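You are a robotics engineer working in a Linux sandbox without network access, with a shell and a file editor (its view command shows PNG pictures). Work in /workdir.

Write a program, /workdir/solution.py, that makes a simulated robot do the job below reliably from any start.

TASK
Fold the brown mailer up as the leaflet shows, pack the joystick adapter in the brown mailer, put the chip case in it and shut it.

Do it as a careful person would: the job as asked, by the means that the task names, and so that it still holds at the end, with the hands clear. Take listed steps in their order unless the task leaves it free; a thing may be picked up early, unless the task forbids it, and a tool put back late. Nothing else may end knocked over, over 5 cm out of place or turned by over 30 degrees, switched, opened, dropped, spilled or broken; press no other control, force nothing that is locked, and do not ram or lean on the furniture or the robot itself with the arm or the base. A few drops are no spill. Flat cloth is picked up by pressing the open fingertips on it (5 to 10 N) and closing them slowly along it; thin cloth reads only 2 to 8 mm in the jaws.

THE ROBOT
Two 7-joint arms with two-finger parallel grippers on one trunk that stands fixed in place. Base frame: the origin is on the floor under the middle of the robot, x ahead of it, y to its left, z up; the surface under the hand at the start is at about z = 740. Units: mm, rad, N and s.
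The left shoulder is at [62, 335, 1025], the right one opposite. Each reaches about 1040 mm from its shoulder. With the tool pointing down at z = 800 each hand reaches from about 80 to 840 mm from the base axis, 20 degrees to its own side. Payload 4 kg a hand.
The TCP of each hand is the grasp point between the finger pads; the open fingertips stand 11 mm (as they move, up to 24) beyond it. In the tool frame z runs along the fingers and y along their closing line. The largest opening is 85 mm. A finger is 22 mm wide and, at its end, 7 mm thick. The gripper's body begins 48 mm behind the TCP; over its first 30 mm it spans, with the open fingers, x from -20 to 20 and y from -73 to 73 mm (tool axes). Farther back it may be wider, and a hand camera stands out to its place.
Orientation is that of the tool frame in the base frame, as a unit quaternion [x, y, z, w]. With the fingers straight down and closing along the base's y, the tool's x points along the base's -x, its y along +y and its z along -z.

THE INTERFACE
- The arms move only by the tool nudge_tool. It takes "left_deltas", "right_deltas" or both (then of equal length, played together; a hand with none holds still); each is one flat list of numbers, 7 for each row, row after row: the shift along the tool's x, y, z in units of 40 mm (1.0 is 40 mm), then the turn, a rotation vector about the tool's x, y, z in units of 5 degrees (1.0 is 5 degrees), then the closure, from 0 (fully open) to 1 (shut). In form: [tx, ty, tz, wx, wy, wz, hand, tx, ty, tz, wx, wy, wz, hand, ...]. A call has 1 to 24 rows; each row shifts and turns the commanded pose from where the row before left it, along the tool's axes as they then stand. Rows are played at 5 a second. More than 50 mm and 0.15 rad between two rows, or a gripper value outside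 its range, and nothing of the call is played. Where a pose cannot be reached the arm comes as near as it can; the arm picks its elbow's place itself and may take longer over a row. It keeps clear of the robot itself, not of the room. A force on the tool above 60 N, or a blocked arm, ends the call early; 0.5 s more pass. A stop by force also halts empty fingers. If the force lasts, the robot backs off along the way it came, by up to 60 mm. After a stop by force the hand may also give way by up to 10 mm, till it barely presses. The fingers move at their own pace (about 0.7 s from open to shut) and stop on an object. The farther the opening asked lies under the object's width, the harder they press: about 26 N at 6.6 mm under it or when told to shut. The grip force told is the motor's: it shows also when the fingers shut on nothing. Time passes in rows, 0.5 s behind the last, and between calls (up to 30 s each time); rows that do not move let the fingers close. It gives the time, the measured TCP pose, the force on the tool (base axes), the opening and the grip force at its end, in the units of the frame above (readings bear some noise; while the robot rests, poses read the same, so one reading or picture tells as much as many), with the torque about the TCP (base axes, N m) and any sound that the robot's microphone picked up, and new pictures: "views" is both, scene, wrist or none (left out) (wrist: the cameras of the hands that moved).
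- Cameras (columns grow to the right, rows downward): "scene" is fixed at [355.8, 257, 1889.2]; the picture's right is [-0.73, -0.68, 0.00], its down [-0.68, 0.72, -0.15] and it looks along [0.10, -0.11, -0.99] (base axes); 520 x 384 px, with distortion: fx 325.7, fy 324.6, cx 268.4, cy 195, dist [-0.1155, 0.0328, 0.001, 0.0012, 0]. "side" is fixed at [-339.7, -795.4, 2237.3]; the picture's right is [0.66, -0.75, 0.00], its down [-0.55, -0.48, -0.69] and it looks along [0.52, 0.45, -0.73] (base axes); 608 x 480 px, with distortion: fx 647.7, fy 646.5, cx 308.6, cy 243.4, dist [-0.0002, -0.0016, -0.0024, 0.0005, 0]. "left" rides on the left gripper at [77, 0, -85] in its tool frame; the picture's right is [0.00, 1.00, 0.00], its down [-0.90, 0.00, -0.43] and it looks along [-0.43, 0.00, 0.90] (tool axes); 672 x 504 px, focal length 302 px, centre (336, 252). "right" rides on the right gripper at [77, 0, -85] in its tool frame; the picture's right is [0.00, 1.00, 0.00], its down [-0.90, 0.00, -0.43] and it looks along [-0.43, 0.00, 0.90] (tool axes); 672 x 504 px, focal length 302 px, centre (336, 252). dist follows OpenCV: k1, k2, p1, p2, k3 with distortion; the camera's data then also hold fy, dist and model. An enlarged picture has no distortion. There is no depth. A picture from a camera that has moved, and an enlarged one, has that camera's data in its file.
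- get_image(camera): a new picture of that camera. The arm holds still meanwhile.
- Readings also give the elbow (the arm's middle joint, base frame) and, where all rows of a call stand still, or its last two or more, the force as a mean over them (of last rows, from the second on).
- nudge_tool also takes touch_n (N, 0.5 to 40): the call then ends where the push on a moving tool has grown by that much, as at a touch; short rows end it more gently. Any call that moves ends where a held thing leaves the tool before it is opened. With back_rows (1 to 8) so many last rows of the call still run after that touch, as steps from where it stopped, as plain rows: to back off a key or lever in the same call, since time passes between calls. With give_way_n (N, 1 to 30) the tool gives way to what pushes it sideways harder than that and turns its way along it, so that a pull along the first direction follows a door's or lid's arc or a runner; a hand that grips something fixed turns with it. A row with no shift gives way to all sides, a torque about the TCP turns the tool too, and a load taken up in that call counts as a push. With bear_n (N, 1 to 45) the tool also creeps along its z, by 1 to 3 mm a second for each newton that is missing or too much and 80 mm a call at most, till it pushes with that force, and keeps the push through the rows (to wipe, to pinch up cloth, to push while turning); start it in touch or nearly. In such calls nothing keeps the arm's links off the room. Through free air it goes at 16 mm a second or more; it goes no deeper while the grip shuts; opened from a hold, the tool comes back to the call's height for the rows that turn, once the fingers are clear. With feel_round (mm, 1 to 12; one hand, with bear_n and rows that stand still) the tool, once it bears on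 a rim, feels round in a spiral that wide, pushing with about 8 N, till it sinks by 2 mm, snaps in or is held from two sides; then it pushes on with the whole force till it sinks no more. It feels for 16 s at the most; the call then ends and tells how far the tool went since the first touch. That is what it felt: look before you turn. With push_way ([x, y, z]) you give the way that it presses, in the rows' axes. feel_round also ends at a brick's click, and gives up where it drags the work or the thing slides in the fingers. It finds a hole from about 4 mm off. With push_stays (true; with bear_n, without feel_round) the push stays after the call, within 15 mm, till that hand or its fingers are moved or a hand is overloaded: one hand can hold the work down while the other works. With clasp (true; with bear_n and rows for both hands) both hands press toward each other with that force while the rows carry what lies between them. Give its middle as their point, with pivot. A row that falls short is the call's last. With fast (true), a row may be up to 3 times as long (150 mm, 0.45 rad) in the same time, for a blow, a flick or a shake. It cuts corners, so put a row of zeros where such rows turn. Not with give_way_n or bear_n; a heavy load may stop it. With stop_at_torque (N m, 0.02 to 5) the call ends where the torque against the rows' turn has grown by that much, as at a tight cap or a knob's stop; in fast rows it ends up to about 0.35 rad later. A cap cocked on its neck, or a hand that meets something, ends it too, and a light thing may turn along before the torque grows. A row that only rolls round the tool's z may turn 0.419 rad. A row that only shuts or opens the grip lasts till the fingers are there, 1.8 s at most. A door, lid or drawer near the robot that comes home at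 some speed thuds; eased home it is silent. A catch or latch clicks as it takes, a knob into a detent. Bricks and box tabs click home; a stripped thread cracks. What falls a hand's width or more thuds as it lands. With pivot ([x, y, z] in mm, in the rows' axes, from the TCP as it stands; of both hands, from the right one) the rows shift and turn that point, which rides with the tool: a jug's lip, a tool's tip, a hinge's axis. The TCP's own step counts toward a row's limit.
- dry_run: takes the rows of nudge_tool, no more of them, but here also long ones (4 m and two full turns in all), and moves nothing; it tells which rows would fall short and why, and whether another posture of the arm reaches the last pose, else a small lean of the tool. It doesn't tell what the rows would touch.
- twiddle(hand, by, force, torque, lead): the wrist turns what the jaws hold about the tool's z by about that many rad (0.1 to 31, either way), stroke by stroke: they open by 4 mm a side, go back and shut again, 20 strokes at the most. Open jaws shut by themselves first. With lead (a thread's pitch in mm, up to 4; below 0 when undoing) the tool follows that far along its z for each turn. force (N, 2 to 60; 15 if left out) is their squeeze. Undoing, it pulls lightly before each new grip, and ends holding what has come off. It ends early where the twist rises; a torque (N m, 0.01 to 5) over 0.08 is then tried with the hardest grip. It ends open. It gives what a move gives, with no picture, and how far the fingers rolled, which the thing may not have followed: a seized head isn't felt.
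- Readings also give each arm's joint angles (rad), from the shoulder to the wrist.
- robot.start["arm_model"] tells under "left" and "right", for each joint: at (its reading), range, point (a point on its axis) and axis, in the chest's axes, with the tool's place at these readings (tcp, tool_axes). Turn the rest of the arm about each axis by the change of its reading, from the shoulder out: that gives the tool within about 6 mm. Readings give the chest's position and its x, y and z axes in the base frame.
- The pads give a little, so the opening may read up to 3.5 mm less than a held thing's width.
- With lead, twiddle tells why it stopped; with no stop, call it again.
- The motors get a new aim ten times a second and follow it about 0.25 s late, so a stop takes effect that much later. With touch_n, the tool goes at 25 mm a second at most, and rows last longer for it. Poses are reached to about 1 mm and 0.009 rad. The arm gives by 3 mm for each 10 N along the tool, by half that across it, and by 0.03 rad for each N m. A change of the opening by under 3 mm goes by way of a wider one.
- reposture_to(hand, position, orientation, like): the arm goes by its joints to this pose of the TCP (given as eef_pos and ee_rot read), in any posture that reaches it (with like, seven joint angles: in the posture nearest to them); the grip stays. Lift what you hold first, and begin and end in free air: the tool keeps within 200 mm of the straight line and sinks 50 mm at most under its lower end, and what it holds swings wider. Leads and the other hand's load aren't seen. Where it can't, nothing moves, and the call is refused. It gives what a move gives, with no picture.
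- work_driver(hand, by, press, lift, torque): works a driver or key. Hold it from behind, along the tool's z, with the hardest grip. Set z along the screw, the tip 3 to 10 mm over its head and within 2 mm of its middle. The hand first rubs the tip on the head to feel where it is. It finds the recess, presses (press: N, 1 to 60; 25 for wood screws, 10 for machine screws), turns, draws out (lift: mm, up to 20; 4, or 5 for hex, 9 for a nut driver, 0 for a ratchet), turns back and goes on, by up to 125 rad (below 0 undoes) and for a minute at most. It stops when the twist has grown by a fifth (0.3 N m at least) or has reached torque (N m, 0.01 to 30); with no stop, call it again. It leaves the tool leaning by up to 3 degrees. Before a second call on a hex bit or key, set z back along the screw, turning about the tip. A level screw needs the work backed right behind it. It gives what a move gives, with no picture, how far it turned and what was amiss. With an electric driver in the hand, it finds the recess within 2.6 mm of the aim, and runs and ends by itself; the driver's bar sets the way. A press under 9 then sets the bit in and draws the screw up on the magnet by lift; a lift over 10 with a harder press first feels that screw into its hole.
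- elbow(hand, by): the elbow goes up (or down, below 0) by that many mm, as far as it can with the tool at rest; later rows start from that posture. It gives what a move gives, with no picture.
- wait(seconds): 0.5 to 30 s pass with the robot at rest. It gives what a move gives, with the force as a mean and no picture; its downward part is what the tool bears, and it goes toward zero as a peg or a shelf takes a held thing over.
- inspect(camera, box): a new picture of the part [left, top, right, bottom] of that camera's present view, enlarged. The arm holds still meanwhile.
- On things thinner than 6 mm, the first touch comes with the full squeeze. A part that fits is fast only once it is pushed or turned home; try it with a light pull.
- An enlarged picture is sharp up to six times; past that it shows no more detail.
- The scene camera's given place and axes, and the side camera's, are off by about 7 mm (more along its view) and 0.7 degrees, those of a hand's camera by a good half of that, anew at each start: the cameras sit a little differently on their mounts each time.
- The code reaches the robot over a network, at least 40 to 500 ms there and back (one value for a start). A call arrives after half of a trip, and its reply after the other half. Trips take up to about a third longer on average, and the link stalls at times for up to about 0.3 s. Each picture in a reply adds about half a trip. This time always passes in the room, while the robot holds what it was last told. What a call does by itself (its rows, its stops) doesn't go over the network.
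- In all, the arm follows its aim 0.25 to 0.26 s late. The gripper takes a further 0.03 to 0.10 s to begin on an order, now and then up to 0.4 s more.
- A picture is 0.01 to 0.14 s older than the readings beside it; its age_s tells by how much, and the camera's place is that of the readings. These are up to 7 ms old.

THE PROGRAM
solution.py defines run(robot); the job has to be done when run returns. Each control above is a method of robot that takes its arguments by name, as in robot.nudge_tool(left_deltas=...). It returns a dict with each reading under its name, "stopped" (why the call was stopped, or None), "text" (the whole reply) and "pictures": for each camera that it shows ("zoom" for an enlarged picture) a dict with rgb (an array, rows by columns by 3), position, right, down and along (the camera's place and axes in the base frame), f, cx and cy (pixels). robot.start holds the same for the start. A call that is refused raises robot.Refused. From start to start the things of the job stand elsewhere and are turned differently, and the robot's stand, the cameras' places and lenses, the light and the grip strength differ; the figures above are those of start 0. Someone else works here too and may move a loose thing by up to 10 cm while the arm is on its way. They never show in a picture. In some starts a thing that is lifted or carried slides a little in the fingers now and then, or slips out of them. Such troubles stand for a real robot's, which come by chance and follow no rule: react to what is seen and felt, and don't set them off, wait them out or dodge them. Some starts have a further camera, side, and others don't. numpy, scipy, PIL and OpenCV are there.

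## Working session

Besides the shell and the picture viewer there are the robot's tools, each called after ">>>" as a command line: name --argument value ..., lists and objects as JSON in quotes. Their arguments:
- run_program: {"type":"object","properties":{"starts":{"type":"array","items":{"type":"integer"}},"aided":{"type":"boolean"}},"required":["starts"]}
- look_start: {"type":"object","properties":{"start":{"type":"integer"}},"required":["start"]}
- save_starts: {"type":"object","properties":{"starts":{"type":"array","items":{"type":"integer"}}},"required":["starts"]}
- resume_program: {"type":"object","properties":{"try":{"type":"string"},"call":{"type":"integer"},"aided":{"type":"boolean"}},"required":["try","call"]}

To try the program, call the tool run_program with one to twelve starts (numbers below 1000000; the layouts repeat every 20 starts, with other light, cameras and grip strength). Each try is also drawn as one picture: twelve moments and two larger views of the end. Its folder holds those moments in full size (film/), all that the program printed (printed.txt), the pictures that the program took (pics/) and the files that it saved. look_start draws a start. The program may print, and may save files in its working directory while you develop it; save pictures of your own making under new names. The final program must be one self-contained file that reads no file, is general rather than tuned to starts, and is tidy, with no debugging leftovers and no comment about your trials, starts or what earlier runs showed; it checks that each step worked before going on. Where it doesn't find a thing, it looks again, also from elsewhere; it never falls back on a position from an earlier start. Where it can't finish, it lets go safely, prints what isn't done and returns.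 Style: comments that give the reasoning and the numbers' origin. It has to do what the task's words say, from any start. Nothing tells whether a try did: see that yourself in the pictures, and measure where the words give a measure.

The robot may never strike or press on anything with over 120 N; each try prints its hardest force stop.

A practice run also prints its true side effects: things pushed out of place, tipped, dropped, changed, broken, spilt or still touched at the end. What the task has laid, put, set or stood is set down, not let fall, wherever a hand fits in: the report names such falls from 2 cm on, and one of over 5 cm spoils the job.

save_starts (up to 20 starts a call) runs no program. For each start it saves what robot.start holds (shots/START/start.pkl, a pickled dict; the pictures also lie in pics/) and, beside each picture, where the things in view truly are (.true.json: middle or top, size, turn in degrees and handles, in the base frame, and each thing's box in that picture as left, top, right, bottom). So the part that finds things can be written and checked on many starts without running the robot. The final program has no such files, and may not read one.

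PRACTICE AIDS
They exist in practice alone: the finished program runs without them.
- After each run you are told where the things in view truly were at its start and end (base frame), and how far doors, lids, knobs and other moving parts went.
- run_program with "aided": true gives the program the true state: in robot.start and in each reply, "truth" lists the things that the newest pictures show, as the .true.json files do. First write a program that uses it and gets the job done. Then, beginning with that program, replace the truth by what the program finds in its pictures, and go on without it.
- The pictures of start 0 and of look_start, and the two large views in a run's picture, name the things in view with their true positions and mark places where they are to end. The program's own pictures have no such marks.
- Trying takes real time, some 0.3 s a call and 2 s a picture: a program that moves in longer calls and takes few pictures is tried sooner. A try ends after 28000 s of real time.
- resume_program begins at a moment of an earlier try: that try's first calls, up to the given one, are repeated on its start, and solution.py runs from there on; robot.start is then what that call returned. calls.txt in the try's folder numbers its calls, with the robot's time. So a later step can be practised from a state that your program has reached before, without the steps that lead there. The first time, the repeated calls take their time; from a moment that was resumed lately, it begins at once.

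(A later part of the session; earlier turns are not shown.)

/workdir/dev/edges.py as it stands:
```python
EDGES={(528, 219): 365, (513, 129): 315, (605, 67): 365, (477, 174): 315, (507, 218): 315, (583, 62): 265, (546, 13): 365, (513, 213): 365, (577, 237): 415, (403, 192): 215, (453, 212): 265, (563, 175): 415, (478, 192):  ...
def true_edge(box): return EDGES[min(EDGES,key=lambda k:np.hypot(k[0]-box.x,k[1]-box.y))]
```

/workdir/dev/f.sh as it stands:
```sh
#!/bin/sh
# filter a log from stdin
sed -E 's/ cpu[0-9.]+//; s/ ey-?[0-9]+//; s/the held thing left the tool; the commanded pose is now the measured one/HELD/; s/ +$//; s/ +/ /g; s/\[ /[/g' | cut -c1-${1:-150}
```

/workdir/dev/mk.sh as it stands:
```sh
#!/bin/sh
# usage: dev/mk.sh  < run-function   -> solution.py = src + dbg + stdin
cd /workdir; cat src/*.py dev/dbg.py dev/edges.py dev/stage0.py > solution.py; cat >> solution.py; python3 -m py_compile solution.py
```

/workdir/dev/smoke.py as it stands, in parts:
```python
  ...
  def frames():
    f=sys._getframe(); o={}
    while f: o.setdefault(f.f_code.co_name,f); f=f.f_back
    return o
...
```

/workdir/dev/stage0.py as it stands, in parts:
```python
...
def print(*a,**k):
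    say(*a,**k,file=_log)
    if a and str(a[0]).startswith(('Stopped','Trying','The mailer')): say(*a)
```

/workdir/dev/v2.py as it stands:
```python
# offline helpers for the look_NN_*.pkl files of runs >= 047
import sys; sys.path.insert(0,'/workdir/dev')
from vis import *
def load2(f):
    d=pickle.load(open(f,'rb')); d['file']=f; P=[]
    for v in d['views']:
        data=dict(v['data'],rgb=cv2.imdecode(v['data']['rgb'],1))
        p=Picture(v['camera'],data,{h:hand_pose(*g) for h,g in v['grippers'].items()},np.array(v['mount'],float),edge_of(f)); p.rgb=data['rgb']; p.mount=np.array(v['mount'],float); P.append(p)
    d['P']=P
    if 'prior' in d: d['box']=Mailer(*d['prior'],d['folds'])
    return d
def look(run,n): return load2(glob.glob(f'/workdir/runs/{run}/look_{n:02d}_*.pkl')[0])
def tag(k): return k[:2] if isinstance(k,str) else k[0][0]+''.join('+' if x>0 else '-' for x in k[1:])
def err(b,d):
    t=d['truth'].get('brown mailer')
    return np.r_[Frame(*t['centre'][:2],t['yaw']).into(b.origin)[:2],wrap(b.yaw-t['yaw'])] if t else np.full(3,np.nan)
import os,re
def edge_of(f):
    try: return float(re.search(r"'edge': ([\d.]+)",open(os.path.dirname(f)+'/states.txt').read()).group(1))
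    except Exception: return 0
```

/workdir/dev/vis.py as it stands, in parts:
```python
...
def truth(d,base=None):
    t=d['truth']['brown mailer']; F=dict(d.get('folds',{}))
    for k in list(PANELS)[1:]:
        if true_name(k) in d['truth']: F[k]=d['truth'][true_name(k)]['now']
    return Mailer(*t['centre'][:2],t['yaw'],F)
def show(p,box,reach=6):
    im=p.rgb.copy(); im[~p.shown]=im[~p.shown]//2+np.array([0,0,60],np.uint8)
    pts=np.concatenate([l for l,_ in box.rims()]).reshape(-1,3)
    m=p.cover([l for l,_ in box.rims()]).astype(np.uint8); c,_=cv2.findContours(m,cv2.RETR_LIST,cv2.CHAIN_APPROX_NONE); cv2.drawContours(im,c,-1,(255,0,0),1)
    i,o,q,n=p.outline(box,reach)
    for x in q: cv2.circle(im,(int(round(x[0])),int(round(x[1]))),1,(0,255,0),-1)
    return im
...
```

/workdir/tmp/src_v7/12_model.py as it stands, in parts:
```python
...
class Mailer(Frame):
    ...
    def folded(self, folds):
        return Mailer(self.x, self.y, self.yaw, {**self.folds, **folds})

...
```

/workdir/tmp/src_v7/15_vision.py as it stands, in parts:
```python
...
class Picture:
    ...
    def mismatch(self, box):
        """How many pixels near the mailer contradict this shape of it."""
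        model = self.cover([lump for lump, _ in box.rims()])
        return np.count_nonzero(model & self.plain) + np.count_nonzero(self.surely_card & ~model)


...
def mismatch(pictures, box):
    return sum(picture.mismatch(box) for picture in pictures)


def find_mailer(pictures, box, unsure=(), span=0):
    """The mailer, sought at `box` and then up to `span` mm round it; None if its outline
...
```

```bash
cd /workdir && grep -E "^TR|STOP|RESULT|^@|^==" runs/059_start4/log.txt | sh dev/f.sh; cat > tmp/t12.py <<'E'
import sys; sys.path.insert(0,'/workdir/dev')
from v2 import *
d=look('059_start4',1); P=d['P']; T=truth(d); print(T.folds['wing',1],T.folds['wing',-1])
for w in (88,65,111):
    b=find_mailer(P,d['box'].folded({('wing',1):w,('wing',-1):w}),d['unsure'],100); print(w,b.folds['wing',1],b.folds['wing',-1],mismatch(P,b))
b=find_mailer(P,d['box'],d['unsure'],100)
print([int(mismatch(P,b.folded({('wing',1):a}))) for a in (60,70,75,80,85,90,100)],[int(mismatch(P,b.folded({('wing',-1):a}))) for a in (60,70,75,80,85,90,100)])
cv2.imwrite('tmp/m.png',np.hstack([show(P[2],b),show(P[2],b.folded({('wing',1):70,('wing',-1):70}))])[...,::-1])
E
python3 tmp/t12.py
```

```text
== 15 shut the lid try 0 #275 585s
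@1 477,-5,90.1 s0.96 err[-0.4 0.6] 0.1 fr=90/90 ba=90/90 li=-4/-4 tu=55/56 w+=91/90 w-=90/89
TR k18 fr=89.8 li=55.7 tu=112.4 [0.4 -1.6] -0.1 L [97.7 -1. 60.6] [2.5 3.9 19.2] R [-0.4 -3.4 3.2]
TR k24 fr=89.8 li=65.0 tu=114.2 [0.4 -1.6] -0.1 L [97.6 -1.2 60.6] [2.8 4. 19.6] R [-0.9 -2.3 3. ]
TR k27 fr=89.8 li=69.4 tu=109.3 [0.4 -1.6] -0.1 L [97.7 -1.2 60.6] [1.9 2.4 18.3] R [0.1 -1.6 6.1]
TR k30 fr=89.8 li=72.9 tu=105.6 [0.4 -1.6] -0.1 L [97.7 -1.2 60.6] [2.9 3.3 18.8] R [-0.5 -0.8 5.3]
TR pr5 fr=89.1 li=90.9 tu=88.7 [-0.6 -1.6] -0.1 L [97.4 -1.7 60.7] [2.4 2.7 18.7] R [0. 1.5 2.1]
TR pr1 fr=89.1 li=91.2 tu=88.4 [-0.6 -1.6] -0.1 L [97.4 -1.9 60.6] [3. 2.3 18.6] R [-0.3 4.5 7.8]
@2 479,-6,90.3 s0.97 err[-0.1 1.3] 0.3 fr=90/89 ba=92 li=85/91 tu=102/88
RESULT True
90.0 88.7
88 91.51149836671752 89.54309047192304 5083
65 91.41126663363411 89.23005606361801 5138
111 91.65373461540356 89.68067356311647 5066
[7480, 6970, 6610, 6179, 5740, 5248, 5627] [6625, 6194, 5924, 5655, 5360, 5068, 5491]
```

View /workdir/tmp/m.png

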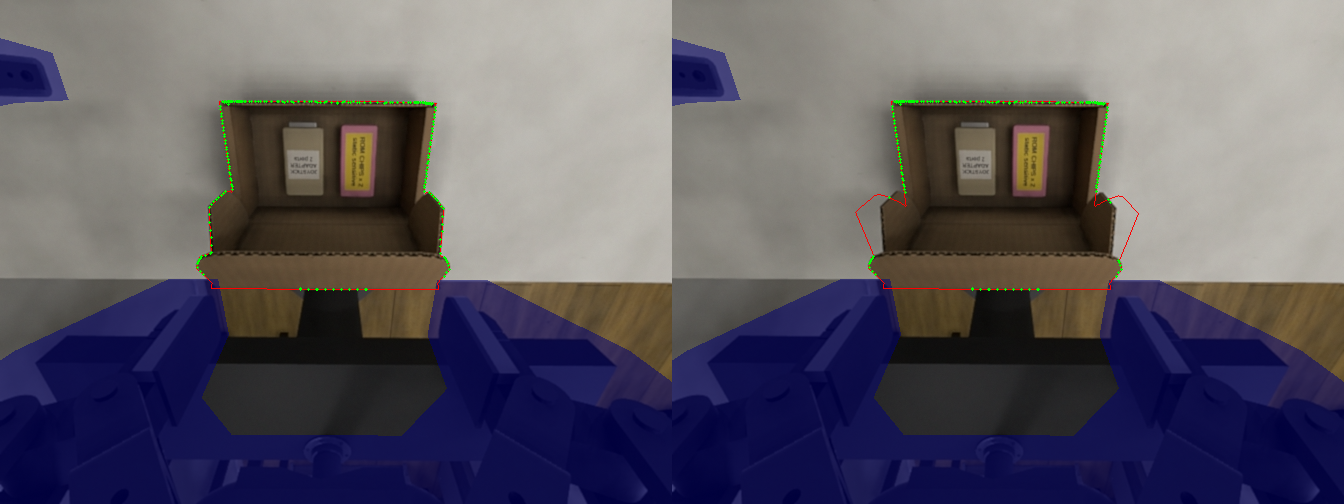

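```bash
cd /workdir; sh dev/mk.sh </dev/null; sed -n 1,200p dev/smoke.py | grep -n "force\|find_mailer" | head; timeout 500 python3 dev/smoke.py 4 2>&1 | tail -8
```

```text
30:            s.r[h+'_ft_force']=[0,0,0]
31:            if 'shut_lid' in F and h=='right': s.r[h+'_ft_force']=[2.,0,0]
32:            if 'bear_n' in kw: s.r[h+'_ft_force']=(-A.apply(kw['push_way'])*kw['bear_n']).tolist()
41:  G['find_mailer']=lambda p,b,*a,**k: b.folded({'back':78}) if 'ears' in frames() else b
Stopped: the chip case cannot be picked up. Not done: clear the work place; bring the blank to the work place; fold up the back wall; fold up the front wall; fold in the left ears; fold in the right ears; stand the back wall upright; roll and lock the right side wall; roll and lock the left side wall; pack the joystick adapter; pack the chip case; fold the tuck flap; fold in the left wing; fold in the right wing; shut the lid.
4 ok 34 calls 8 pics 63 s; farthest left (37, 'withdraw')
```

```bash
cd /workdir && sed -n 20,50p dev/smoke.py | cut -c1-190; grep -rhoE "grip_force[^,]{0,12}" runs/*/printed.txt runs/*/calls.txt 2>/dev/null | sort | uniq -c | sort -rn | head -5
```

```text
            p=np.array(s.r[h+'_eef_pos'],float); A=R.from_quat(s.r[h+'_ee_rot'])
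            for row in np.reshape(kw[h+'_deltas'],(-1,7)):
                assert np.linalg.norm(row[:3])*40<=50 and np.radians(np.linalg.norm(row[3:6])*5)<=0.15 and 0<=row[6]<=1,row
                p=p+A.apply(row[:3]*40); A=A*R.from_rotvec(np.radians(row[3:6]*5)); w=85*(1-row[6])
                q=list(s.r[h+'_joint angles']); q[6]+=np.radians(row[5]*5)*(-1 if h=='right' else 1); s.r[h+'_joint angles']=q
                if s.calls>2:
                    y=(p+A.apply([(x,y,z) for x,Y,z in((97,18,-81),(97,18,-115),(76,46,-135),(-53,22,-82),(13,w/2+33,-25),(-13,w/2+33,-25),(13,70,-75),(-13,70,-75),(0,w/2+14,20),(50,50,-310)
                    s.far=max(s.far,(round(y),[k for k in F if k not in('frames','nudge_tool','f','move','travel','go')][0]))
            if w<1: w=40 if {'grasp','put_aside','lay_in'}&set(F) else 3 if {'take_wall','carry','raise_side','crease_tuck'}&set(F) else w
            s.r[h+'_eef_pos']=p.tolist(); s.r[h+'_ee_rot']=A.as_quat().tolist(); s.r[h+'_width']=w
            s.r[h+'_ft_force']=[0,0,0]
            if 'shut_lid' in F and h=='right': s.r[h+'_ft_force']=[2.,0,0]
            if 'bear_n' in kw: s.r[h+'_ft_force']=(-A.apply(kw['push_way'])*kw['bear_n']).tolist()
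        s.r['time_s']+=L[0]/35+0.8; s.r['heard']='click, click'; s.r['left_elbow']=[250,250,1350]
        return dict(s.r)
    def wait(s,seconds): s.r['time_s']+=seconds; return dict(s.r)
    def reposture_to(s,**kw): return dict(s.r)
    def get_image(s,camera): s.pics+=1; return dict(pictures={camera:S['pictures'][camera]},text='',stopped=None)
  if 'Dbg' in G: G['Dbg'].save=False
  fit,fi=G['fit_mailer'],G['find_item']
  G['Mailer'].share=1; G['fit_mailer']=lambda p,b,*a,**k: fit(p,b,*a,**k) if 'survey' in frames() else (b,1)
  G['find_mailer']=lambda p,b,*a,**k: b.folded({'back':78}) if 'ears' in frames() else b
  def find_item(p,item,*a):
    F=frames()
    if 'survey' in F: return fi(p,item,*a)
    j=F['seek_item'].f_locals['self']
    return j.places[item] if 'pick_up' in F else j.rooms[j.sides[item]]
  G['find_item']=find_item
  f=Fake(); G['run'](f); print(n,'ok',f.calls,'calls',f.pics,'pics',round(f.r['time_s']),'s; farthest left',f.far)
for n in sys.argv[1:]: one(int(n))
      2 grip_force'
      1 grip_force: 44.7
      1 grip_force: 39.9
      1 grip_force: 36.0
      1 grip_force: 35.4
```

```bash
cd /workdir && grep -rE "grip_force" runs/*/printed.txt | cut -c1-200 | head -6; python3 - <<'E'
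s=open('dev/smoke.py').read()
s=s.replace("s.r[h+'_width']=w\n","s.r[h+'_width']=w; s.r[h+'_grip_force']=26\n")
s=s.replace("""if 'shut_lid' in F and h=='right': s.r[h+'_ft_force']=[2.,0,0]""","""if 'crease_wing' in F: s.r[h+'_ft_force']=[1.3,0,0]""")
s=s.replace("if 'ears' in frames() else b","if 'ears' in frames() else b.folded({'lid':90}) if b.folds['lid']==72 else b")
open('dev/smoke.py','w').write(s)
E
timeout 500 python3 dev/smoke.py 4 11 2>&1 | tail -8
```

```text
runs/002_start16/printed.txt:dict_keys(['stopped', 'text', 'time_s', 'left_eef_pos', 'left_ee_rot', 'left_ft_force', 'left_moment', 'left_width', 'left_grip_force', 'left_joint angles', 'left_elbow', 
runs/002_start16/printed.txt:left_grip_force: 0.1
runs/002_start16/printed.txt:right_grip_force: 0.0
runs/005_start16/printed.txt:left_grip_force: 35.1
runs/005_start16/printed.txt:right_grip_force: 35.4
runs/016_start16/printed.txt:left_grip_force: 36.0
The mailer is folded, packed and shut.
4 ok 302 calls 52 pics 628 s; farthest left (507, 'pick_up')
The mailer is folded, packed and shut.
11 ok 301 calls 52 pics 629 s; farthest left (448, 'press')
```

>>> run_program --starts '[41,47,49,50,51,53,54,55,56,57]' --aided true

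```text
start 41: the program crashed; ended at 577 s after 297 calls; force stops 0; side effects: none; picture: runs/060_start41/film.png
truly, at the start (base frame, mm): brown mailer middle [513.0, 129.0, 741.0], turned -81.0 degrees; joystick adapter middle [580.0, 409.0, 748.0], turned -60.0 degrees; brown mailer inside top [517.0, 130.0, 743.0], turned -81.0 degrees; chip case middle [486.0, -200.0, 748.0], turned 114.0 degrees; brown mailer left inner wall middle [483.0, 318.0, 741.0], turned to 0.0 degrees (shut 90.0, open 0.0); brown mailer right front ear middle [447.0, 2.0, 741.0], turned to -0.0 degrees (shut 90.0, open 0.0); brown mailer left wall top middle [488.0, 285.0, 741.0], turned to 0.0 degrees (shut 90.0, open 0.0); brown mailer right inner wall middle [544.0, -59.0, 741.0], turned to 0.0 degrees (shut 90.0, open 0.0); brown mailer right wall top middle [538.0, -27.0, 741.0], turned to 0.0 degrees (shut 90.0, open 0.0); brown mailer right outer wall middle [533.0, 7.0, 741.0], turned to -0.0 degrees (shut 90.0, open 0.0); brown mailer left outer wall middle [493.0, 252.0, 741.0], turned to -0.0 degrees (shut 90.0, open 0.0); brown mailer left back ear middle [579.0, 256.0, 741.0], turned to 0.0 degrees (shut 90.0, open 0.0); brown mailer left front ear middle [410.0, 229.0, 741.0], turned to -0.0 degrees (shut 90.0, open 0.0); brown mailer left lid wing middle [667.0, 260.0, 741.0], turned to 0.0 degrees (shut 90.0, open 0.0); brown mailer front wall middle [428.0, 115.0, 741.0], turned to 0.0 degrees (shut 90.0, open 0.0); brown mailer right back ear middle [616.0, 29.0, 741.0], turned to 0.0 degrees (shut 90.0, open 0.0)
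truly, at the end (base frame, mm): brown mailer middle [478.0, -7.0, 741.0], turned 90.0 degrees; joystick adapter middle [473.0, 23.0, 751.0], turned -90.0 degrees; brown mailer inside top [474.0, -7.0, 743.0], turned 90.0 degrees; chip case middle [477.0, -36.0, 751.0], turned 90.0 degrees; brown mailer left wall top middle [478.0, -98.0, 803.0], turned to 82.5 degrees (shut 90.0, open 0.0); brown mailer right wall top middle [478.0, 83.0, 803.0], turned to 81.4 degrees (shut 90.0, open 0.0); brown mailer left lid wing middle [443.0, -90.0, 859.0], turned to 89.1 degrees (shut 90.0, open 0.0); brown mailer right lid wing middle [443.0, 74.0, 859.0], turned to 91.7 degrees (shut 90.0, open 0.0); brown mailer left front ear middle [510.0, -97.0, 771.0], turned to 89.5 degrees (shut 90.0, open 0.0); brown mailer right front ear middle [510.0, 83.0, 771.0], turned to 89.5 degrees (shut 90.0, open 0.0); brown mailer left outer wall middle [478.0, -101.0, 772.0], turned to 89.6 degrees (shut 90.0, open 0.0); brown mailer right outer wall middle [478.0, 86.0, 772.0], turned to 89.6 degrees (shut 90.0, open 0.0); brown mailer left inner wall middle [478.0, -94.0, 773.0], turned to 96.8 degrees (shut 90.0, open 0.0); brown mailer right inner wall middle [478.0, 79.0, 774.0], turned to 97.9 degrees (shut 90.0, open 0.0); brown mailer left back ear middle [447.0, -98.0, 770.0], turned to 89.5 degrees (shut 90.0, open 0.0); brown mailer right back ear middle [446.0, 83.0, 770.0], turned to 89.5 degrees (shut 90.0, open 0.0)
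truly, parts that move: brown mailer left inner wall turns from 90 (shut) to 0 (open) degrees: 0 at the start, 0 to 109.4 on the way, 96.8 at the end; brown mailer right front ear turns from 90 (shut) to 0 (open) degrees: -0 at the start, -19.2 to 161.2 on the way, 89.5 at the end; brown mailer left wall top turns from 90 (shut) to 0 (open) degrees: 0 at the start, 0 to 99.3 on the way, 82.5 at the end; brown mailer right inner wall turns from 90 (shut) to 0 (open) degrees: 0 at the start, 0 to 113.8 on the way, 97.9 at the end; brown mailer right wall top turns from 90 (shut) to 0 (open) degrees: 0 at the start, 0 to 99.4 on the way, 81.4 at the end; brown mailer right outer wall turns from 90 (shut) to 0 (open) degrees: -0 at the start, -0 to 90.4 on the way, 89.6 at the end; brown mailer left outer wall turns from 90 (shut) to 0 (open) degrees: -0 at the start, -0 to 90.5 on the way, 89.6 at the end; brown mailer left back ear turns from 90 (shut) to 0 (open) degrees: 0 at the start, -50.6 to 163.6 on the way, 89.5 at the end
Traceback (most recent call last):
  File "solution.py", line 1695, in run
    job.carry_out(steps[0][1])
    ~~~~~~~~~~~~~^^^^^^^^^^^^^
  File "solution.py", line 1412, in carry_out
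    if step():
       ~~~~^^
  File "solution.py", line 1833, in f
    return step()
  File "solution.py", line 1676, in lid
    self.watch(-1, overhead=upright)
    ~~~~~~~~~~^^^^^^^^^^^^^^^^^^^^^^
  File "solution.py", line 1471, in watch
    for pose in [high] + [self.box.pose((0, 15, 265), outward(side, 0), OPEN)] * overhead:
                         ~~~~~~~~~~~~~~~~~~~~~~~~~~~~~~~~~~~~~~~~~~~~~~~~~~~~~~^~~~~~~~~~
TypeError: can't multiply sequence by non-int of type 'numpy.bool'

start 47: the program crashed; ended at 615 s after 309 calls; force stops 0; side effects: none; picture: runs/060_start47/film.png
truly, at the start (base frame, mm): brown mailer middle [513.0, 213.0, 741.0], turned -61.0 degrees; joystick adapter middle [478.0, 489.0, 748.0], turned -122.0 degrees; brown mailer inside top [517.0, 215.0, 743.0], turned -61.0 degrees; chip case middle [627.0, -94.0, 748.0], turned 8.0 degrees; teal club t-shirt middle [668.0, -507.0, 766.0]; brown mailer left inner wall middle [422.0, 381.0, 741.0], turned to 0.0 degrees (shut 90.0, open 0.0); brown mailer left wall top middle [438.0, 352.0, 741.0], turned to 0.0 degrees (shut 90.0, open 0.0); brown mailer left outer wall middle [454.0, 322.0, 741.0], turned to -0.0 degrees (shut 90.0, open 0.0); brown mailer left back ear middle [533.0, 355.0, 741.0], turned to 0.0 degrees (shut 90.0, open 0.0); brown mailer left front ear middle [383.0, 273.0, 741.0], turned to -0.0 degrees (shut 90.0, open 0.0); brown mailer left lid wing middle [615.0, 388.0, 741.0], turned to 0.0 degrees (shut 90.0, open 0.0); brown mailer back wall middle [590.0, 255.0, 741.0], turned to -0.0 degrees (shut 90.0, open 0.0); folded club t-shirt middle [577.0, -863.0, 771.0], turned -89.0 degrees
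truly, at the end (base frame, mm): brown mailer middle [480.0, -10.0, 741.0], turned 90.0 degrees; joystick adapter middle [479.0, 21.0, 751.0], turned -90.0 degrees; brown mailer inside top [476.0, -10.0, 743.0], turned 90.0 degrees; chip case middle [476.0, -38.0, 751.0], turned -90.0 degrees; brown mailer left wall top middle [480.0, -100.0, 803.0], turned to 84.1 degrees (shut 90.0, open 0.0); brown mailer right wall top middle [479.0, 80.0, 803.0], turned to 83.1 degrees (shut 90.0, open 0.0); brown mailer left front ear middle [512.0, -100.0, 771.0], turned to 89.5 degrees (shut 90.0, open 0.0); brown mailer left lid wing middle [434.0, -91.0, 862.0], turned to 92.8 degrees (shut 90.0, open 0.0); brown mailer right front ear middle [511.0, 80.0, 771.0], turned to 89.5 degrees (shut 90.0, open 0.0); brown mailer right lid wing middle [433.0, 70.0, 862.0], turned to 94.9 degrees (shut 90.0, open 0.0); brown mailer left outer wall middle [480.0, -104.0, 772.0], turned to 89.6 degrees (shut 90.0, open 0.0); brown mailer right outer wall middle [479.0, 83.0, 772.0], turned to 89.6 degrees (shut 90.0, open 0.0); brown mailer left inner wall middle [480.0, -96.0, 773.0], turned to 95.2 degrees (shut 90.0, open 0.0); brown mailer right inner wall middle [479.0, 76.0, 773.0], turned to 96.2 degrees (shut 90.0, open 0.0); brown mailer left back ear middle [449.0, -100.0, 770.0], turned to 89.5 degrees (shut 90.0, open 0.0); brown mailer right back ear middle [448.0, 80.0, 770.0], turned to 89.5 degrees (shut 90.0, open 0.0)
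truly, parts that move: brown mailer left inner wall turns from 90 (shut) to 0 (open) degrees: 0 at the start, 0 to 108.2 on the way, 95.2 at the end; brown mailer left wall top turns from 90 (shut) to 0 (open) degrees: 0 at the start, 0 to 99.3 on the way, 84.1 at the end; brown mailer left outer wall turns from 90 (shut) to 0 (open) degrees: -0 at the start, -0 to 90.4 on the way, 89.6 at the end; brown mailer left back ear turns from 90 (shut) to 0 (open) degrees: 0 at the start, -58.4 to 161.2 on the way, 89.5 at the end; brown mailer left front ear turns from 90 (shut) to 0 (open) degrees: -0 at the start, -20.4 to 166.2 on the way, 89.5 at the end; brown mailer left lid wing turns from 90 (shut) to 0 (open) degrees: 0 at the start, -0.1 to 165.9 on the way, 92.8 at the end; brown mailer back wall turns from 90 (shut) to 0 (open) degrees: -0 at the start, -0 to 154.8 on the way, 91.2 at the end; brown mailer front wall turns from 90 (shut) to 0 (open) degrees: 0 at the start, 0 to 143.9 on the way, 89.8 at the end
Traceback (most recent call last):
  File "solution.py", line 1695, in run
    job.carry_out(steps[0][1])
    ~~~~~~~~~~~~~^^^^^^^^^^^^^
  File "solution.py", line 1412, in carry_out
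    if step():
       ~~~~^^
  File "solution.py", line 1833, in f
    return step()
  File "solution.py", line 1676, in lid
    self.watch(-1, overhead=upright)
    ~~~~~~~~~~^^^^^^^^^^^^^^^^^^^^^^
  File "solution.py", line 1471, in watch
    for pose in [high] + [self.box.pose((0, 15, 265), outward(side, 0), OPEN)] * overhead:
                         ~~~~~~~~~~~~~~~~~~~~~~~~~~~~~~~~~~~~~~~~~~~~~~~~~~~~~~^~~~~~~~~~
TypeError: can't multiply sequence by non-int of type 'numpy.bool'

start 49: the program crashed; ended at 591 s after 296 calls; force stops 0; side effects: none; picture: runs/060_start49/film.png
truly, at the start (base frame, mm): brown mailer middle [403.0, 192.0, 741.0], turned 175.0 degrees; joystick adapter middle [339.0, 412.0, 748.0], turned -120.0 degrees; brown mailer inside top [403.0, 188.0, 743.0], turned 175.0 degrees; chip case middle [411.0, -147.0, 748.0], turned 82.0 degrees; brown mailer lid middle [389.0, 20.0, 741.0], turned to -0.0 degrees (shut 90.0, open 0.0); brown mailer tuck flap middle [382.0, -61.0, 741.0], turned to -0.0 degrees (shut 90.0, open 0.0); brown mailer right lid wing middle [285.0, 28.0, 741.0], turned to 0.0 degrees (shut 90.0, open 0.0); brown mailer back wall middle [396.0, 105.0, 741.0], turned to -0.0 degrees (shut 90.0, open 0.0); brown mailer left lid wing middle [493.0, 11.0, 741.0], turned to 0.0 degrees (shut 90.0, open 0.0); brown mailer right front ear middle [295.0, 287.0, 741.0], turned to -0.0 degrees (shut 90.0, open 0.0); brown mailer front wall middle [410.0, 278.0, 741.0], turned to 0.0 degrees (shut 90.0, open 0.0); brown mailer right back ear middle [282.0, 116.0, 741.0], turned to 0.0 degrees (shut 90.0, open 0.0); brown mailer left back ear middle [511.0, 97.0, 741.0], turned to 0.0 degrees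 (shut 90.0, open 0.0); brown mailer right outer wall middle [279.0, 202.0, 741.0], turned to -0.0 degrees (shut 90.0, open 0.0); brown mailer left front ear middle [524.0, 268.0, 741.0], turned to -0.0 degrees (shut 90.0, open 0.0); brown mailer right wall top middle [246.0, 205.0, 741.0], turned to -0.0 degrees (shut 90.0, open 0.0)
truly, at the end (base frame, mm): brown mailer middle [457.0, -10.0, 741.0], turned 90.0 degrees; joystick adapter middle [455.0, 18.0, 751.0], turned -89.0 degrees; brown mailer inside top [453.0, -10.0, 743.0], turned 90.0 degrees; chip case middle [457.0, -39.0, 751.0], turned 91.0 degrees; brown mailer left wall top middle [458.0, -100.0, 803.0], turned to 81.3 degrees (shut 90.0, open 0.0); brown mailer right wall top middle [457.0, 80.0, 803.0], turned to 79.9 degrees (shut 90.0, open 0.0); brown mailer left lid wing middle [422.0, -92.0, 859.0], turned to 91.9 degrees (shut 90.0, open 0.0); brown mailer right lid wing middle [421.0, 72.0, 859.0], turned to 90.0 degrees (shut 90.0, open 0.0); brown mailer left front ear middle [489.0, -100.0, 771.0], turned to 89.5 degrees (shut 90.0, open 0.0); brown mailer right front ear middle [488.0, 80.0, 771.0], turned to 89.5 degrees (shut 90.0, open 0.0); brown mailer left outer wall middle [458.0, -104.0, 772.0], turned to 89.6 degrees (shut 90.0, open 0.0); brown mailer right outer wall middle [457.0, 83.0, 772.0], turned to 89.6 degrees (shut 90.0, open 0.0); brown mailer left inner wall middle [458.0, -97.0, 774.0], turned to 98.0 degrees (shut 90.0, open 0.0); brown mailer right inner wall middle [457.0, 76.0, 774.0], turned to 99.3 degrees (shut 90.0, open 0.0); brown mailer left back ear middle [427.0, -100.0, 770.0], turned to 89.5 degrees (shut 90.0, open 0.0); brown mailer right back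 ear middle [426.0, 80.0, 770.0], turned to 89.5 degrees (shut 90.0, open 0.0)
truly, parts that move: brown mailer lid turns from 90 (shut) to 0 (open) degrees: -0 at the start, -29.7 to 12 on the way, -3.5 at the end; brown mailer tuck flap turns from 90 (shut) to 0 (open) degrees: -0 at the start, -0 to 109.9 on the way, 56.4 at the end; brown mailer right lid wing turns from 90 (shut) to 0 (open) degrees: 0 at the start, -4.9 to 161.4 on the way, 90 at the end; brown mailer back wall turns from 90 (shut) to 0 (open) degrees: -0 at the start, -0 to 153.6 on the way, 90.6 at the end; brown mailer left lid wing turns from 90 (shut) to 0 (open) degrees: 0 at the start, 0 to 164.4 on the way, 91.9 at the end; brown mailer right front ear turns from 90 (shut) to 0 (open) degrees: -0 at the start, -20.9 to 161.7 on the way, 89.5 at the end; brown mailer front wall turns from 90 (shut) to 0 (open) degrees: 0 at the start, 0 to 143.9 on the way, 90 at the end; brown mailer right back ear turns from 90 (shut) to 0 (open) degrees: 0 at the start, -54.2 to 164 on the way, 89.5 at the end
Traceback (most recent call last):
  File "solution.py", line 1695, in run
    job.carry_out(steps[0][1])
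    ~~~~~~~~~~~~~^^^^^^^^^^^^^
  File "solution.py", line 1412, in carry_out
    if step():
       ~~~~^^
  File "solution.py", line 1833, in f
    return step()
  File "solution.py", line 1676, in lid
    self.watch(-1, overhead=upright)
    ~~~~~~~~~~^^^^^^^^^^^^^^^^^^^^^^
  File "solution.py", line 1471, in watch
    for pose in [high] + [self.box.pose((0, 15, 265), outward(side, 0), OPEN)] * overhead:
                         ~~~~~~~~~~~~~~~~~~~~~~~~~~~~~~~~~~~~~~~~~~~~~~~~~~~~~~^~~~~~~~~~
TypeError: can't multiply sequence by non-int of type 'numpy.bool'

start 50: the program crashed; ended at 585 s after 303 calls; force stops 0; side effects: none; picture: runs/060_start50/film.png
truly, at the start (base frame, mm): brown mailer middle [453.0, 212.0, 741.0], turned -72.0 degrees; joystick adapter middle [646.0, 471.0, 748.0], turned 82.0 degrees; brown mailer inside top [457.0, 213.0, 743.0], turned -72.0 degrees; chip case middle [389.0, -63.0, 748.0], turned -138.0 degrees; brown mailer left lid wing middle [584.0, 366.0, 741.0], turned to 0.0 degrees (shut 90.0, open 0.0); brown mailer left back ear middle [498.0, 348.0, 741.0], turned to 0.0 degrees (shut 90.0, open 0.0); brown mailer left inner wall middle [393.0, 393.0, 741.0], turned to 0.0 degrees (shut 90.0, open 0.0); brown mailer left wall top middle [403.0, 362.0, 741.0], turned to 0.0 degrees (shut 90.0, open 0.0); brown mailer left outer wall middle [414.0, 330.0, 741.0], turned to -0.0 degrees (shut 90.0, open 0.0); brown mailer right front ear middle [408.0, 76.0, 741.0], turned to -0.0 degrees (shut 90.0, open 0.0); brown mailer lid middle [617.0, 266.0, 741.0], turned to -0.0 degrees (shut 90.0, open 0.0); brown mailer right wall top middle [503.0, 62.0, 741.0], turned to 0.0 degrees (shut 90.0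, open 0.0); brown mailer right outer wall middle [492.0, 94.0, 741.0], turned to -0.0 degrees (shut 90.0, open 0.0); brown mailer tuck flap middle [694.0, 292.0, 741.0], turned to -0.0 degrees (shut 90.0, open 0.0); brown mailer right inner wall middle [513.0, 31.0, 741.0], turned to 0.0 degrees (shut 90.0, open 0.0); brown mailer back wall middle [536.0, 239.0, 741.0], turned to -0.0 degrees (shut 90.0, open 0.0)
truly, at the end (base frame, mm): brown mailer middle [479.0, -8.0, 741.0], turned 90.0 degrees; joystick adapter middle [481.0, 22.0, 751.0], turned 90.0 degrees; brown mailer inside top [475.0, -8.0, 743.0], turned 90.0 degrees; chip case middle [478.0, -36.0, 751.0], turned -90.0 degrees; brown mailer left wall top middle [480.0, -98.0, 803.0], turned to 85.9 degrees (shut 90.0, open 0.0); brown mailer right wall top middle [479.0, 82.0, 803.0], turned to 80.7 degrees (shut 90.0, open 0.0); brown mailer left lid wing middle [442.0, -91.0, 859.0], turned to 88.3 degrees (shut 90.0, open 0.0); brown mailer right lid wing middle [441.0, 74.0, 859.0], turned to 89.2 degrees (shut 90.0, open 0.0); brown mailer left front ear middle [511.0, -98.0, 771.0], turned to 89.5 degrees (shut 90.0, open 0.0); brown mailer right front ear middle [510.0, 82.0, 771.0], turned to 89.5 degrees (shut 90.0, open 0.0); brown mailer left outer wall middle [480.0, -101.0, 772.0], turned to 89.6 degrees (shut 90.0, open 0.0); brown mailer right outer wall middle [479.0, 86.0, 772.0], turned to 89.6 degrees (shut 90.0, open 0.0); brown mailer left inner wall middle [480.0, -94.0, 773.0], turned to 93.4 degrees (shut 90.0, open 0.0); brown mailer right inner wall middle [479.0, 79.0, 774.0], turned to 98.6 degrees (shut 90.0, open 0.0); brown mailer left back ear middle [448.0, -98.0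, 771.0], turned to 89.5 degrees (shut 90.0, open 0.0); brown mailer right back ear middle [447.0, 82.0, 771.0], turned to 89.5 degrees (shut 90.0, open 0.0)
truly, parts that move: brown mailer left lid wing turns from 90 (shut) to 0 (open) degrees: 0 at the start, 0 to 157.9 on the way, 88.3 at the end; brown mailer left back ear turns from 90 (shut) to 0 (open) degrees: 0 at the start, -52.6 to 160.1 on the way, 89.5 at the end; brown mailer left inner wall turns from 90 (shut) to 0 (open) degrees: 0 at the start, 0 to 109.7 on the way, 93.4 at the end; brown mailer left wall top turns from 90 (shut) to 0 (open) degrees: 0 at the start, 0 to 98.1 on the way, 85.9 at the end; brown mailer left outer wall turns from 90 (shut) to 0 (open) degrees: -0 at the start, -0 to 90.4 on the way, 89.6 at the end; brown mailer right front ear turns from 90 (shut) to 0 (open) degrees: -0 at the start, -20.6 to 167.6 on the way, 89.5 at the end; brown mailer lid turns from 90 (shut) to 0 (open) degrees: -0 at the start, -30 to 12 on the way, -3.6 at the end; brown mailer right wall top turns from 90 (shut) to 0 (open) degrees: 0 at the start, 0 to 99 on the way, 80.7 at the end
Traceback (most recent call last):
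  File "solution.py", line 1695, in run
    job.carry_out(steps[0][1])
    ~~~~~~~~~~~~~^^^^^^^^^^^^^
  File "solution.py", line 1412, in carry_out
    if step():
       ~~~~^^
  File "solution.py", line 1833, in f
    return step()
  File "solution.py", line 1676, in lid
    self.watch(-1, overhead=upright)
    ~~~~~~~~~~^^^^^^^^^^^^^^^^^^^^^^
  File "solution.py", line 1471, in watch
    for pose in [high] + [self.box.pose((0, 15, 265), outward(side, 0), OPEN)] * overhead:
                         ~~~~~~~~~~~~~~~~~~~~~~~~~~~~~~~~~~~~~~~~~~~~~~~~~~~~~~^~~~~~~~~~
TypeError: can't multiply sequence by non-int of type 'numpy.bool'

start 51: the program crashed; ended at 608 s after 311 calls; force stops 0; side effects: none; picture: runs/060_start51/film.png
truly, at the start (base frame, mm): brown mailer middle [563.0, 175.0, 741.0], turned -88.0 degrees; joystick adapter middle [786.0, 423.0, 748.0], turned 94.0 degrees; brown mailer inside top [567.0, 175.0, 743.0], turned -88.0 degrees; chip case middle [609.0, -160.0, 748.0], turned -170.0 degrees; brown mailer left inner wall middle [558.0, 366.0, 741.0], turned to 0.0 degrees (shut 90.0, open 0.0); brown mailer left wall top middle [558.0, 333.0, 741.0], turned to 0.0 degrees (shut 90.0, open 0.0); brown mailer left outer wall middle [559.0, 299.0, 741.0], turned to -0.0 degrees (shut 90.0, open 0.0); brown mailer right inner wall middle [568.0, -16.0, 741.0], turned to 0.0 degrees (shut 90.0, open 0.0); brown mailer right front ear middle [481.0, 58.0, 741.0], turned to -0.0 degrees (shut 90.0, open 0.0); brown mailer right wall top middle [567.0, 17.0, 741.0], turned to 0.0 degrees (shut 90.0, open 0.0); brown mailer left front ear middle [474.0, 287.0, 741.0], turned to -0.0 degrees (shut 90.0, open 0.0);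 brown mailer right outer wall middle [566.0, 51.0, 741.0], turned to -0.0 degrees (shut 90.0, open 0.0); brown mailer left back ear middle [645.0, 292.0, 741.0], turned to 0.0 degrees (shut 90.0, open 0.0); brown mailer right back ear middle [652.0, 62.0, 741.0], turned to 0.0 degrees (shut 90.0, open 0.0); brown mailer left lid wing middle [733.0, 284.0, 741.0], turned to 0.0 degrees (shut 90.0, open 0.0); brown mailer front wall middle [476.0, 172.0, 741.0], turned to 0.0 degrees (shut 90.0, open 0.0)
truly, at the end (base frame, mm): brown mailer middle [495.0, -10.0, 741.0], turned 90.0 degrees; joystick adapter middle [500.0, 19.0, 751.0], turned 89.0 degrees; brown mailer inside top [491.0, -10.0, 743.0], turned 90.0 degrees; chip case middle [493.0, -38.0, 751.0], turned 90.0 degrees; brown mailer left wall top middle [495.0, -100.0, 803.0], turned to 82.8 degrees (shut 90.0, open 0.0); brown mailer right wall top middle [496.0, 80.0, 803.0], turned to 82.2 degrees (shut 90.0, open 0.0); brown mailer right lid wing middle [460.0, 75.0, 859.0], turned to 81.7 degrees (shut 90.0, open 0.0); brown mailer left lid wing middle [459.0, -91.0, 859.0], turned to 91.6 degrees (shut 90.0, open 0.0); brown mailer left front ear middle [526.0, -101.0, 771.0], turned to 89.5 degrees (shut 90.0, open 0.0); brown mailer right front ear middle [528.0, 80.0, 771.0], turned to 89.5 degrees (shut 90.0, open 0.0); brown mailer left outer wall middle [495.0, -104.0, 772.0], turned to 89.6 degrees (shut 90.0, open 0.0); brown mailer right outer wall middle [496.0, 83.0, 772.0], turned to 89.6 degrees (shut 90.0, open 0.0); brown mailer left inner wall middle [495.0, -97.0, 773.0], turned to 96.5 degrees (shut 90.0, open 0.0); brown mailer right inner wall middle [496.0, 76.0, 773.0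], turned to 97.0 degrees (shut 90.0, open 0.0); brown mailer left back ear middle [463.0, -100.0, 770.0], turned to 89.5 degrees (shut 90.0, open 0.0); brown mailer right back ear middle [465.0, 80.0, 770.0], turned to 89.5 degrees (shut 90.0, open 0.0)
truly, parts that move: brown mailer left inner wall turns from 90 (shut) to 0 (open) degrees: 0 at the start, 0 to 109.9 on the way, 96.5 at the end; brown mailer left wall top turns from 90 (shut) to 0 (open) degrees: 0 at the start, 0 to 99.4 on the way, 82.8 at the end; brown mailer left outer wall turns from 90 (shut) to 0 (open) degrees: -0 at the start, -0 to 90.5 on the way, 89.6 at the end; brown mailer right inner wall turns from 90 (shut) to 0 (open) degrees: 0 at the start, 0 to 109.5 on the way, 97 at the end; brown mailer right front ear turns from 90 (shut) to 0 (open) degrees: -0 at the start, -18.3 to 162 on the way, 89.5 at the end; brown mailer right wall top turns from 90 (shut) to 0 (open) degrees: 0 at the start, 0 to 99.2 on the way, 82.2 at the end; brown mailer left front ear turns from 90 (shut) to 0 (open) degrees: -0 at the start, -18.3 to 164.7 on the way, 89.5 at the end; brown mailer right outer wall turns from 90 (shut) to 0 (open) degrees: -0 at the start, -0 to 90.4 on the way, 89.6 at the end
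Traceback (most recent call last):
  File "solution.py", line 1695, in run
    job.carry_out(steps[0][1])
    ~~~~~~~~~~~~~^^^^^^^^^^^^^
  File "solution.py", line 1412, in carry_out
    if step():
       ~~~~^^
  File "solution.py", line 1833, in f
    return step()
  File "solution.py", line 1676, in lid
    self.watch(-1, overhead=upright)
    ~~~~~~~~~~^^^^^^^^^^^^^^^^^^^^^^
  File "solution.py", line 1471, in watch
    for pose in [high] + [self.box.pose((0, 15, 265), outward(side, 0), OPEN)] * overhead:
                         ~~~~~~~~~~~~~~~~~~~~~~~~~~~~~~~~~~~~~~~~~~~~~~~~~~~~~~^~~~~~~~~~
TypeError: can't multiply sequence by non-int of type 'numpy.bool'

start 53: the program crashed; ended at 645 s after 336 calls; force stops 0; side effects: none; picture: runs/060_start53/film.png
truly, at the start (base frame, mm): brown mailer middle [469.0, 41.0, 741.0], turned 33.0 degrees; joystick adapter middle [519.0, 412.0, 748.0], turned 4.0 degrees; brown mailer inside top [466.0, 45.0, 743.0], turned 33.0 degrees; chip case middle [474.0, -206.0, 748.0], turned -108.0 degrees; brown mailer left front ear middle [419.0, -93.0, 741.0], turned to -0.0 degrees (shut 90.0, open 0.0); brown mailer front wall middle [516.0, -31.0, 741.0], turned to 0.0 degrees (shut 90.0, open 0.0); brown mailer right lid wing middle [461.0, 243.0, 741.0], turned to 0.0 degrees (shut 90.0, open 0.0); brown mailer right back ear middle [518.0, 176.0, 741.0], turned to 0.0 degrees (shut 90.0, open 0.0); brown mailer left outer wall middle [365.0, -27.0, 741.0], turned to -0.0 degrees (shut 90.0, open 0.0); brown mailer right front ear middle [612.0, 33.0, 741.0], turned to -0.0 degrees (shut 90.0, open 0.0); brown mailer lid middle [374.0, 186.0, 741.0], turned to -0.0 degrees (shut 90.0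, open 0.0); brown mailer left wall top middle [337.0, -45.0, 741.0], turned to 0.0 degrees (shut 90.0, open 0.0); brown mailer tuck flap middle [329.0, 254.0, 741.0], turned to -0.0 degrees (shut 90.0, open 0.0); brown mailer left inner wall middle [309.0, -63.0, 741.0], turned to 0.0 degrees (shut 90.0, open 0.0); brown mailer back wall middle [421.0, 114.0, 741.0], turned to -0.0 degrees (shut 90.0, open 0.0); brown mailer right outer wall middle [572.0, 109.0, 741.0], turned to -0.0 degrees (shut 90.0, open 0.0)
truly, at the end (base frame, mm): brown mailer middle [451.0, -13.0, 741.0], turned 90.0 degrees; joystick adapter middle [451.0, 19.0, 751.0], turned 90.0 degrees; brown mailer inside top [447.0, -13.0, 743.0], turned 90.0 degrees; chip case middle [448.0, -41.0, 751.0], turned -90.0 degrees; brown mailer left wall top middle [451.0, -104.0, 803.0], turned to 80.6 degrees (shut 90.0, open 0.0); brown mailer right wall top middle [451.0, 77.0, 803.0], turned to 80.2 degrees (shut 90.0, open 0.0); brown mailer left lid wing middle [416.0, -96.0, 859.0], turned to 87.5 degrees (shut 90.0, open 0.0); brown mailer right lid wing middle [416.0, 68.0, 859.0], turned to 91.7 degrees (shut 90.0, open 0.0); brown mailer left front ear middle [483.0, -103.0, 771.0], turned to 89.5 degrees (shut 90.0, open 0.0); brown mailer right front ear middle [484.0, 77.0, 771.0], turned to 89.5 degrees (shut 90.0, open 0.0); brown mailer left outer wall middle [451.0, -107.0, 772.0], turned to 89.6 degrees (shut 90.0, open 0.0); brown mailer right outer wall middle [451.0, 80.0, 772.0], turned to 89.6 degrees (shut 90.0, open 0.0); brown mailer left inner wall middle [451.0, -100.0, 774.0], turned to 98.7 degrees (shut 90.0, open 0.0); brown mailer right inner wall middle [451.0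, 73.0, 774.0], turned to 99.0 degrees (shut 90.0, open 0.0); brown mailer left back ear middle [420.0, -103.0, 770.0], turned to 89.5 degrees (shut 90.0, open 0.0); brown mailer right back ear middle [420.0, 77.0, 770.0], turned to 89.5 degrees (shut 90.0, open 0.0)
truly, parts that move: brown mailer left front ear turns from 90 (shut) to 0 (open) degrees: -0 at the start, -22.8 to 162.1 on the way, 89.5 at the end; brown mailer front wall turns from 90 (shut) to 0 (open) degrees: 0 at the start, 0 to 144.8 on the way, 88.1 at the end; brown mailer right lid wing turns from 90 (shut) to 0 (open) degrees: 0 at the start, -6.1 to 164.1 on the way, 91.7 at the end; brown mailer right back ear turns from 90 (shut) to 0 (open) degrees: 0 at the start, -52.9 to 163.8 on the way, 89.5 at the end; brown mailer left outer wall turns from 90 (shut) to 0 (open) degrees: -0 at the start, -0 to 90.4 on the way, 89.6 at the end; brown mailer right front ear turns from 90 (shut) to 0 (open) degrees: -0 at the start, -22.8 to 162.4 on the way, 89.5 at the end; brown mailer lid turns from 90 (shut) to 0 (open) degrees: -0 at the start, -29.3 to 12 on the way, -3.2 at the end; brown mailer left wall top turns from 90 (shut) to 0 (open) degrees: 0 at the start, 0 to 99.5 on the way, 80.6 at the end
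Traceback (most recent call last):
  File "solution.py", line 1695, in run
    job.carry_out(steps[0][1])
    ~~~~~~~~~~~~~^^^^^^^^^^^^^
  File "solution.py", line 1412, in carry_out
    if step():
       ~~~~^^
  File "solution.py", line 1833, in f
    return step()
  File "solution.py", line 1676, in lid
    self.watch(-1, overhead=upright)
    ~~~~~~~~~~^^^^^^^^^^^^^^^^^^^^^^
  File "solution.py", line 1471, in watch
    for pose in [high] + [self.box.pose((0, 15, 265), outward(side, 0), OPEN)] * overhead:
                         ~~~~~~~~~~~~~~~~~~~~~~~~~~~~~~~~~~~~~~~~~~~~~~~~~~~~~~^~~~~~~~~~
TypeError: can't multiply sequence by non-int of type 'numpy.bool'

start 54: the program crashed; ended at 584 s after 300 calls; force stops 0; side effects: none; picture: runs/060_start54/film.png
truly, at the start (base frame, mm): brown mailer middle [530.0, 235.0, 741.0], turned -110.0 degrees; joystick adapter middle [420.0, 449.0, 748.0], turned -75.0 degrees; brown mailer inside top [533.0, 233.0, 743.0], turned -110.0 degrees; chip case middle [552.0, -58.0, 748.0], turned -155.0 degrees; brown mailer left front ear middle [487.0, 372.0, 741.0], turned to -0.0 degrees (shut 90.0, open 0.0); brown mailer right inner wall middle [466.0, 55.0, 741.0], turned to 0.0 degrees (shut 90.0, open 0.0); brown mailer left wall top middle [583.0, 383.0, 741.0], turned to 0.0 degrees (shut 90.0, open 0.0); brown mailer right wall top middle [477.0, 86.0, 741.0], turned to 0.0 degrees (shut 90.0, open 0.0); brown mailer left outer wall middle [571.0, 351.0, 741.0], turned to -0.0 degrees (shut 90.0, open 0.0); brown mailer left inner wall middle [594.0, 415.0, 741.0], turned to 0.0 degrees (shut 90.0, open 0.0); brown mailer right front ear middle [410.0, 155.0, 741.0], turned to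 -0.0 degrees (shut 90.0, open 0.0); brown mailer right outer wall middle [488.0, 118.0, 741.0], turned to -0.0 degrees (shut 90.0, open 0.0); brown mailer front wall middle [448.0, 264.0, 741.0], turned to 0.0 degrees (shut 90.0, open 0.0); brown mailer left back ear middle [649.0, 314.0, 741.0], turned to 0.0 degrees (shut 90.0, open 0.0); brown mailer right back ear middle [572.0, 98.0, 741.0], turned to 0.0 degrees (shut 90.0, open 0.0); brown mailer back wall middle [612.0, 205.0, 741.0], turned to -0.0 degrees (shut 90.0, open 0.0)
truly, at the end (base frame, mm): brown mailer middle [480.0, -7.0, 741.0], turned 90.0 degrees; joystick adapter middle [477.0, 22.0, 751.0], turned -90.0 degrees; brown mailer inside top [476.0, -7.0, 743.0], turned 90.0 degrees; chip case middle [479.0, -37.0, 751.0], turned 89.0 degrees; brown mailer left wall top middle [479.0, -98.0, 803.0], turned to 81.5 degrees (shut 90.0, open 0.0); brown mailer right wall top middle [480.0, 83.0, 803.0], turned to 80.8 degrees (shut 90.0, open 0.0); brown mailer left lid wing middle [444.0, -89.0, 859.0], turned to 89.2 degrees (shut 90.0, open 0.0); brown mailer right lid wing middle [444.0, 74.0, 859.0], turned to 92.9 degrees (shut 90.0, open 0.0); brown mailer right front ear middle [512.0, 83.0, 771.0], turned to 89.5 degrees (shut 90.0, open 0.0); brown mailer left front ear middle [511.0, -98.0, 771.0], turned to 89.5 degrees (shut 90.0, open 0.0); brown mailer left outer wall middle [479.0, -101.0, 772.0], turned to 89.6 degrees (shut 90.0, open 0.0); brown mailer right outer wall middle [480.0, 86.0, 772.0], turned to 89.6 degrees (shut 90.0, open 0.0); brown mailer right inner wall middle [480.0, 79.0, 774.0], turned to 98.4 degrees (shut 90.0, open 0.0); brown mailer left inner wall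 middle [479.0, -94.0, 774.0], turned to 97.7 degrees (shut 90.0, open 0.0); brown mailer left back ear middle [448.0, -97.0, 770.0], turned to 89.5 degrees (shut 90.0, open 0.0); brown mailer right back ear middle [449.0, 83.0, 770.0], turned to 89.5 degrees (shut 90.0, open 0.0)
truly, parts that move: brown mailer left front ear turns from 90 (shut) to 0 (open) degrees: -0 at the start, -27.9 to 163.7 on the way, 89.5 at the end; brown mailer right inner wall turns from 90 (shut) to 0 (open) degrees: 0 at the start, 0 to 113.8 on the way, 98.4 at the end; brown mailer left wall top turns from 90 (shut) to 0 (open) degrees: 0 at the start, 0 to 98.1 on the way, 81.5 at the end; brown mailer right wall top turns from 90 (shut) to 0 (open) degrees: 0 at the start, 0 to 98.2 on the way, 80.8 at the end; brown mailer left outer wall turns from 90 (shut) to 0 (open) degrees: -0 at the start, -0 to 90.4 on the way, 89.6 at the end; brown mailer left inner wall turns from 90 (shut) to 0 (open) degrees: 0 at the start, 0 to 113.6 on the way, 97.7 at the end; brown mailer right front ear turns from 90 (shut) to 0 (open) degrees: -0 at the start, -27.9 to 163.4 on the way, 89.5 at the end; brown mailer right outer wall turns from 90 (shut) to 0 (open) degrees: -0 at the start, -0 to 90.5 on the way, 89.6 at the end
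Traceback (most recent call last):
  File "solution.py", line 1695, in run
    job.carry_out(steps[0][1])
    ~~~~~~~~~~~~~^^^^^^^^^^^^^
  File "solution.py", line 1412, in carry_out
    if step():
       ~~~~^^
  File "solution.py", line 1833, in f
    return step()
  File "solution.py", line 1676, in lid
    self.watch(-1, overhead=upright)
    ~~~~~~~~~~^^^^^^^^^^^^^^^^^^^^^^
  File "solution.py", line 1471, in watch
    for pose in [high] + [self.box.pose((0, 15, 265), outward(side, 0), OPEN)] * overhead:
                         ~~~~~~~~~~~~~~~~~~~~~~~~~~~~~~~~~~~~~~~~~~~~~~~~~~~~~~^~~~~~~~~~
TypeError: can't multiply sequence by non-int of type 'numpy.bool'

start 55: the program crashed; ended at 645 s after 330 calls; force stops 0; side effects: none; picture: runs/060_start55/film.png
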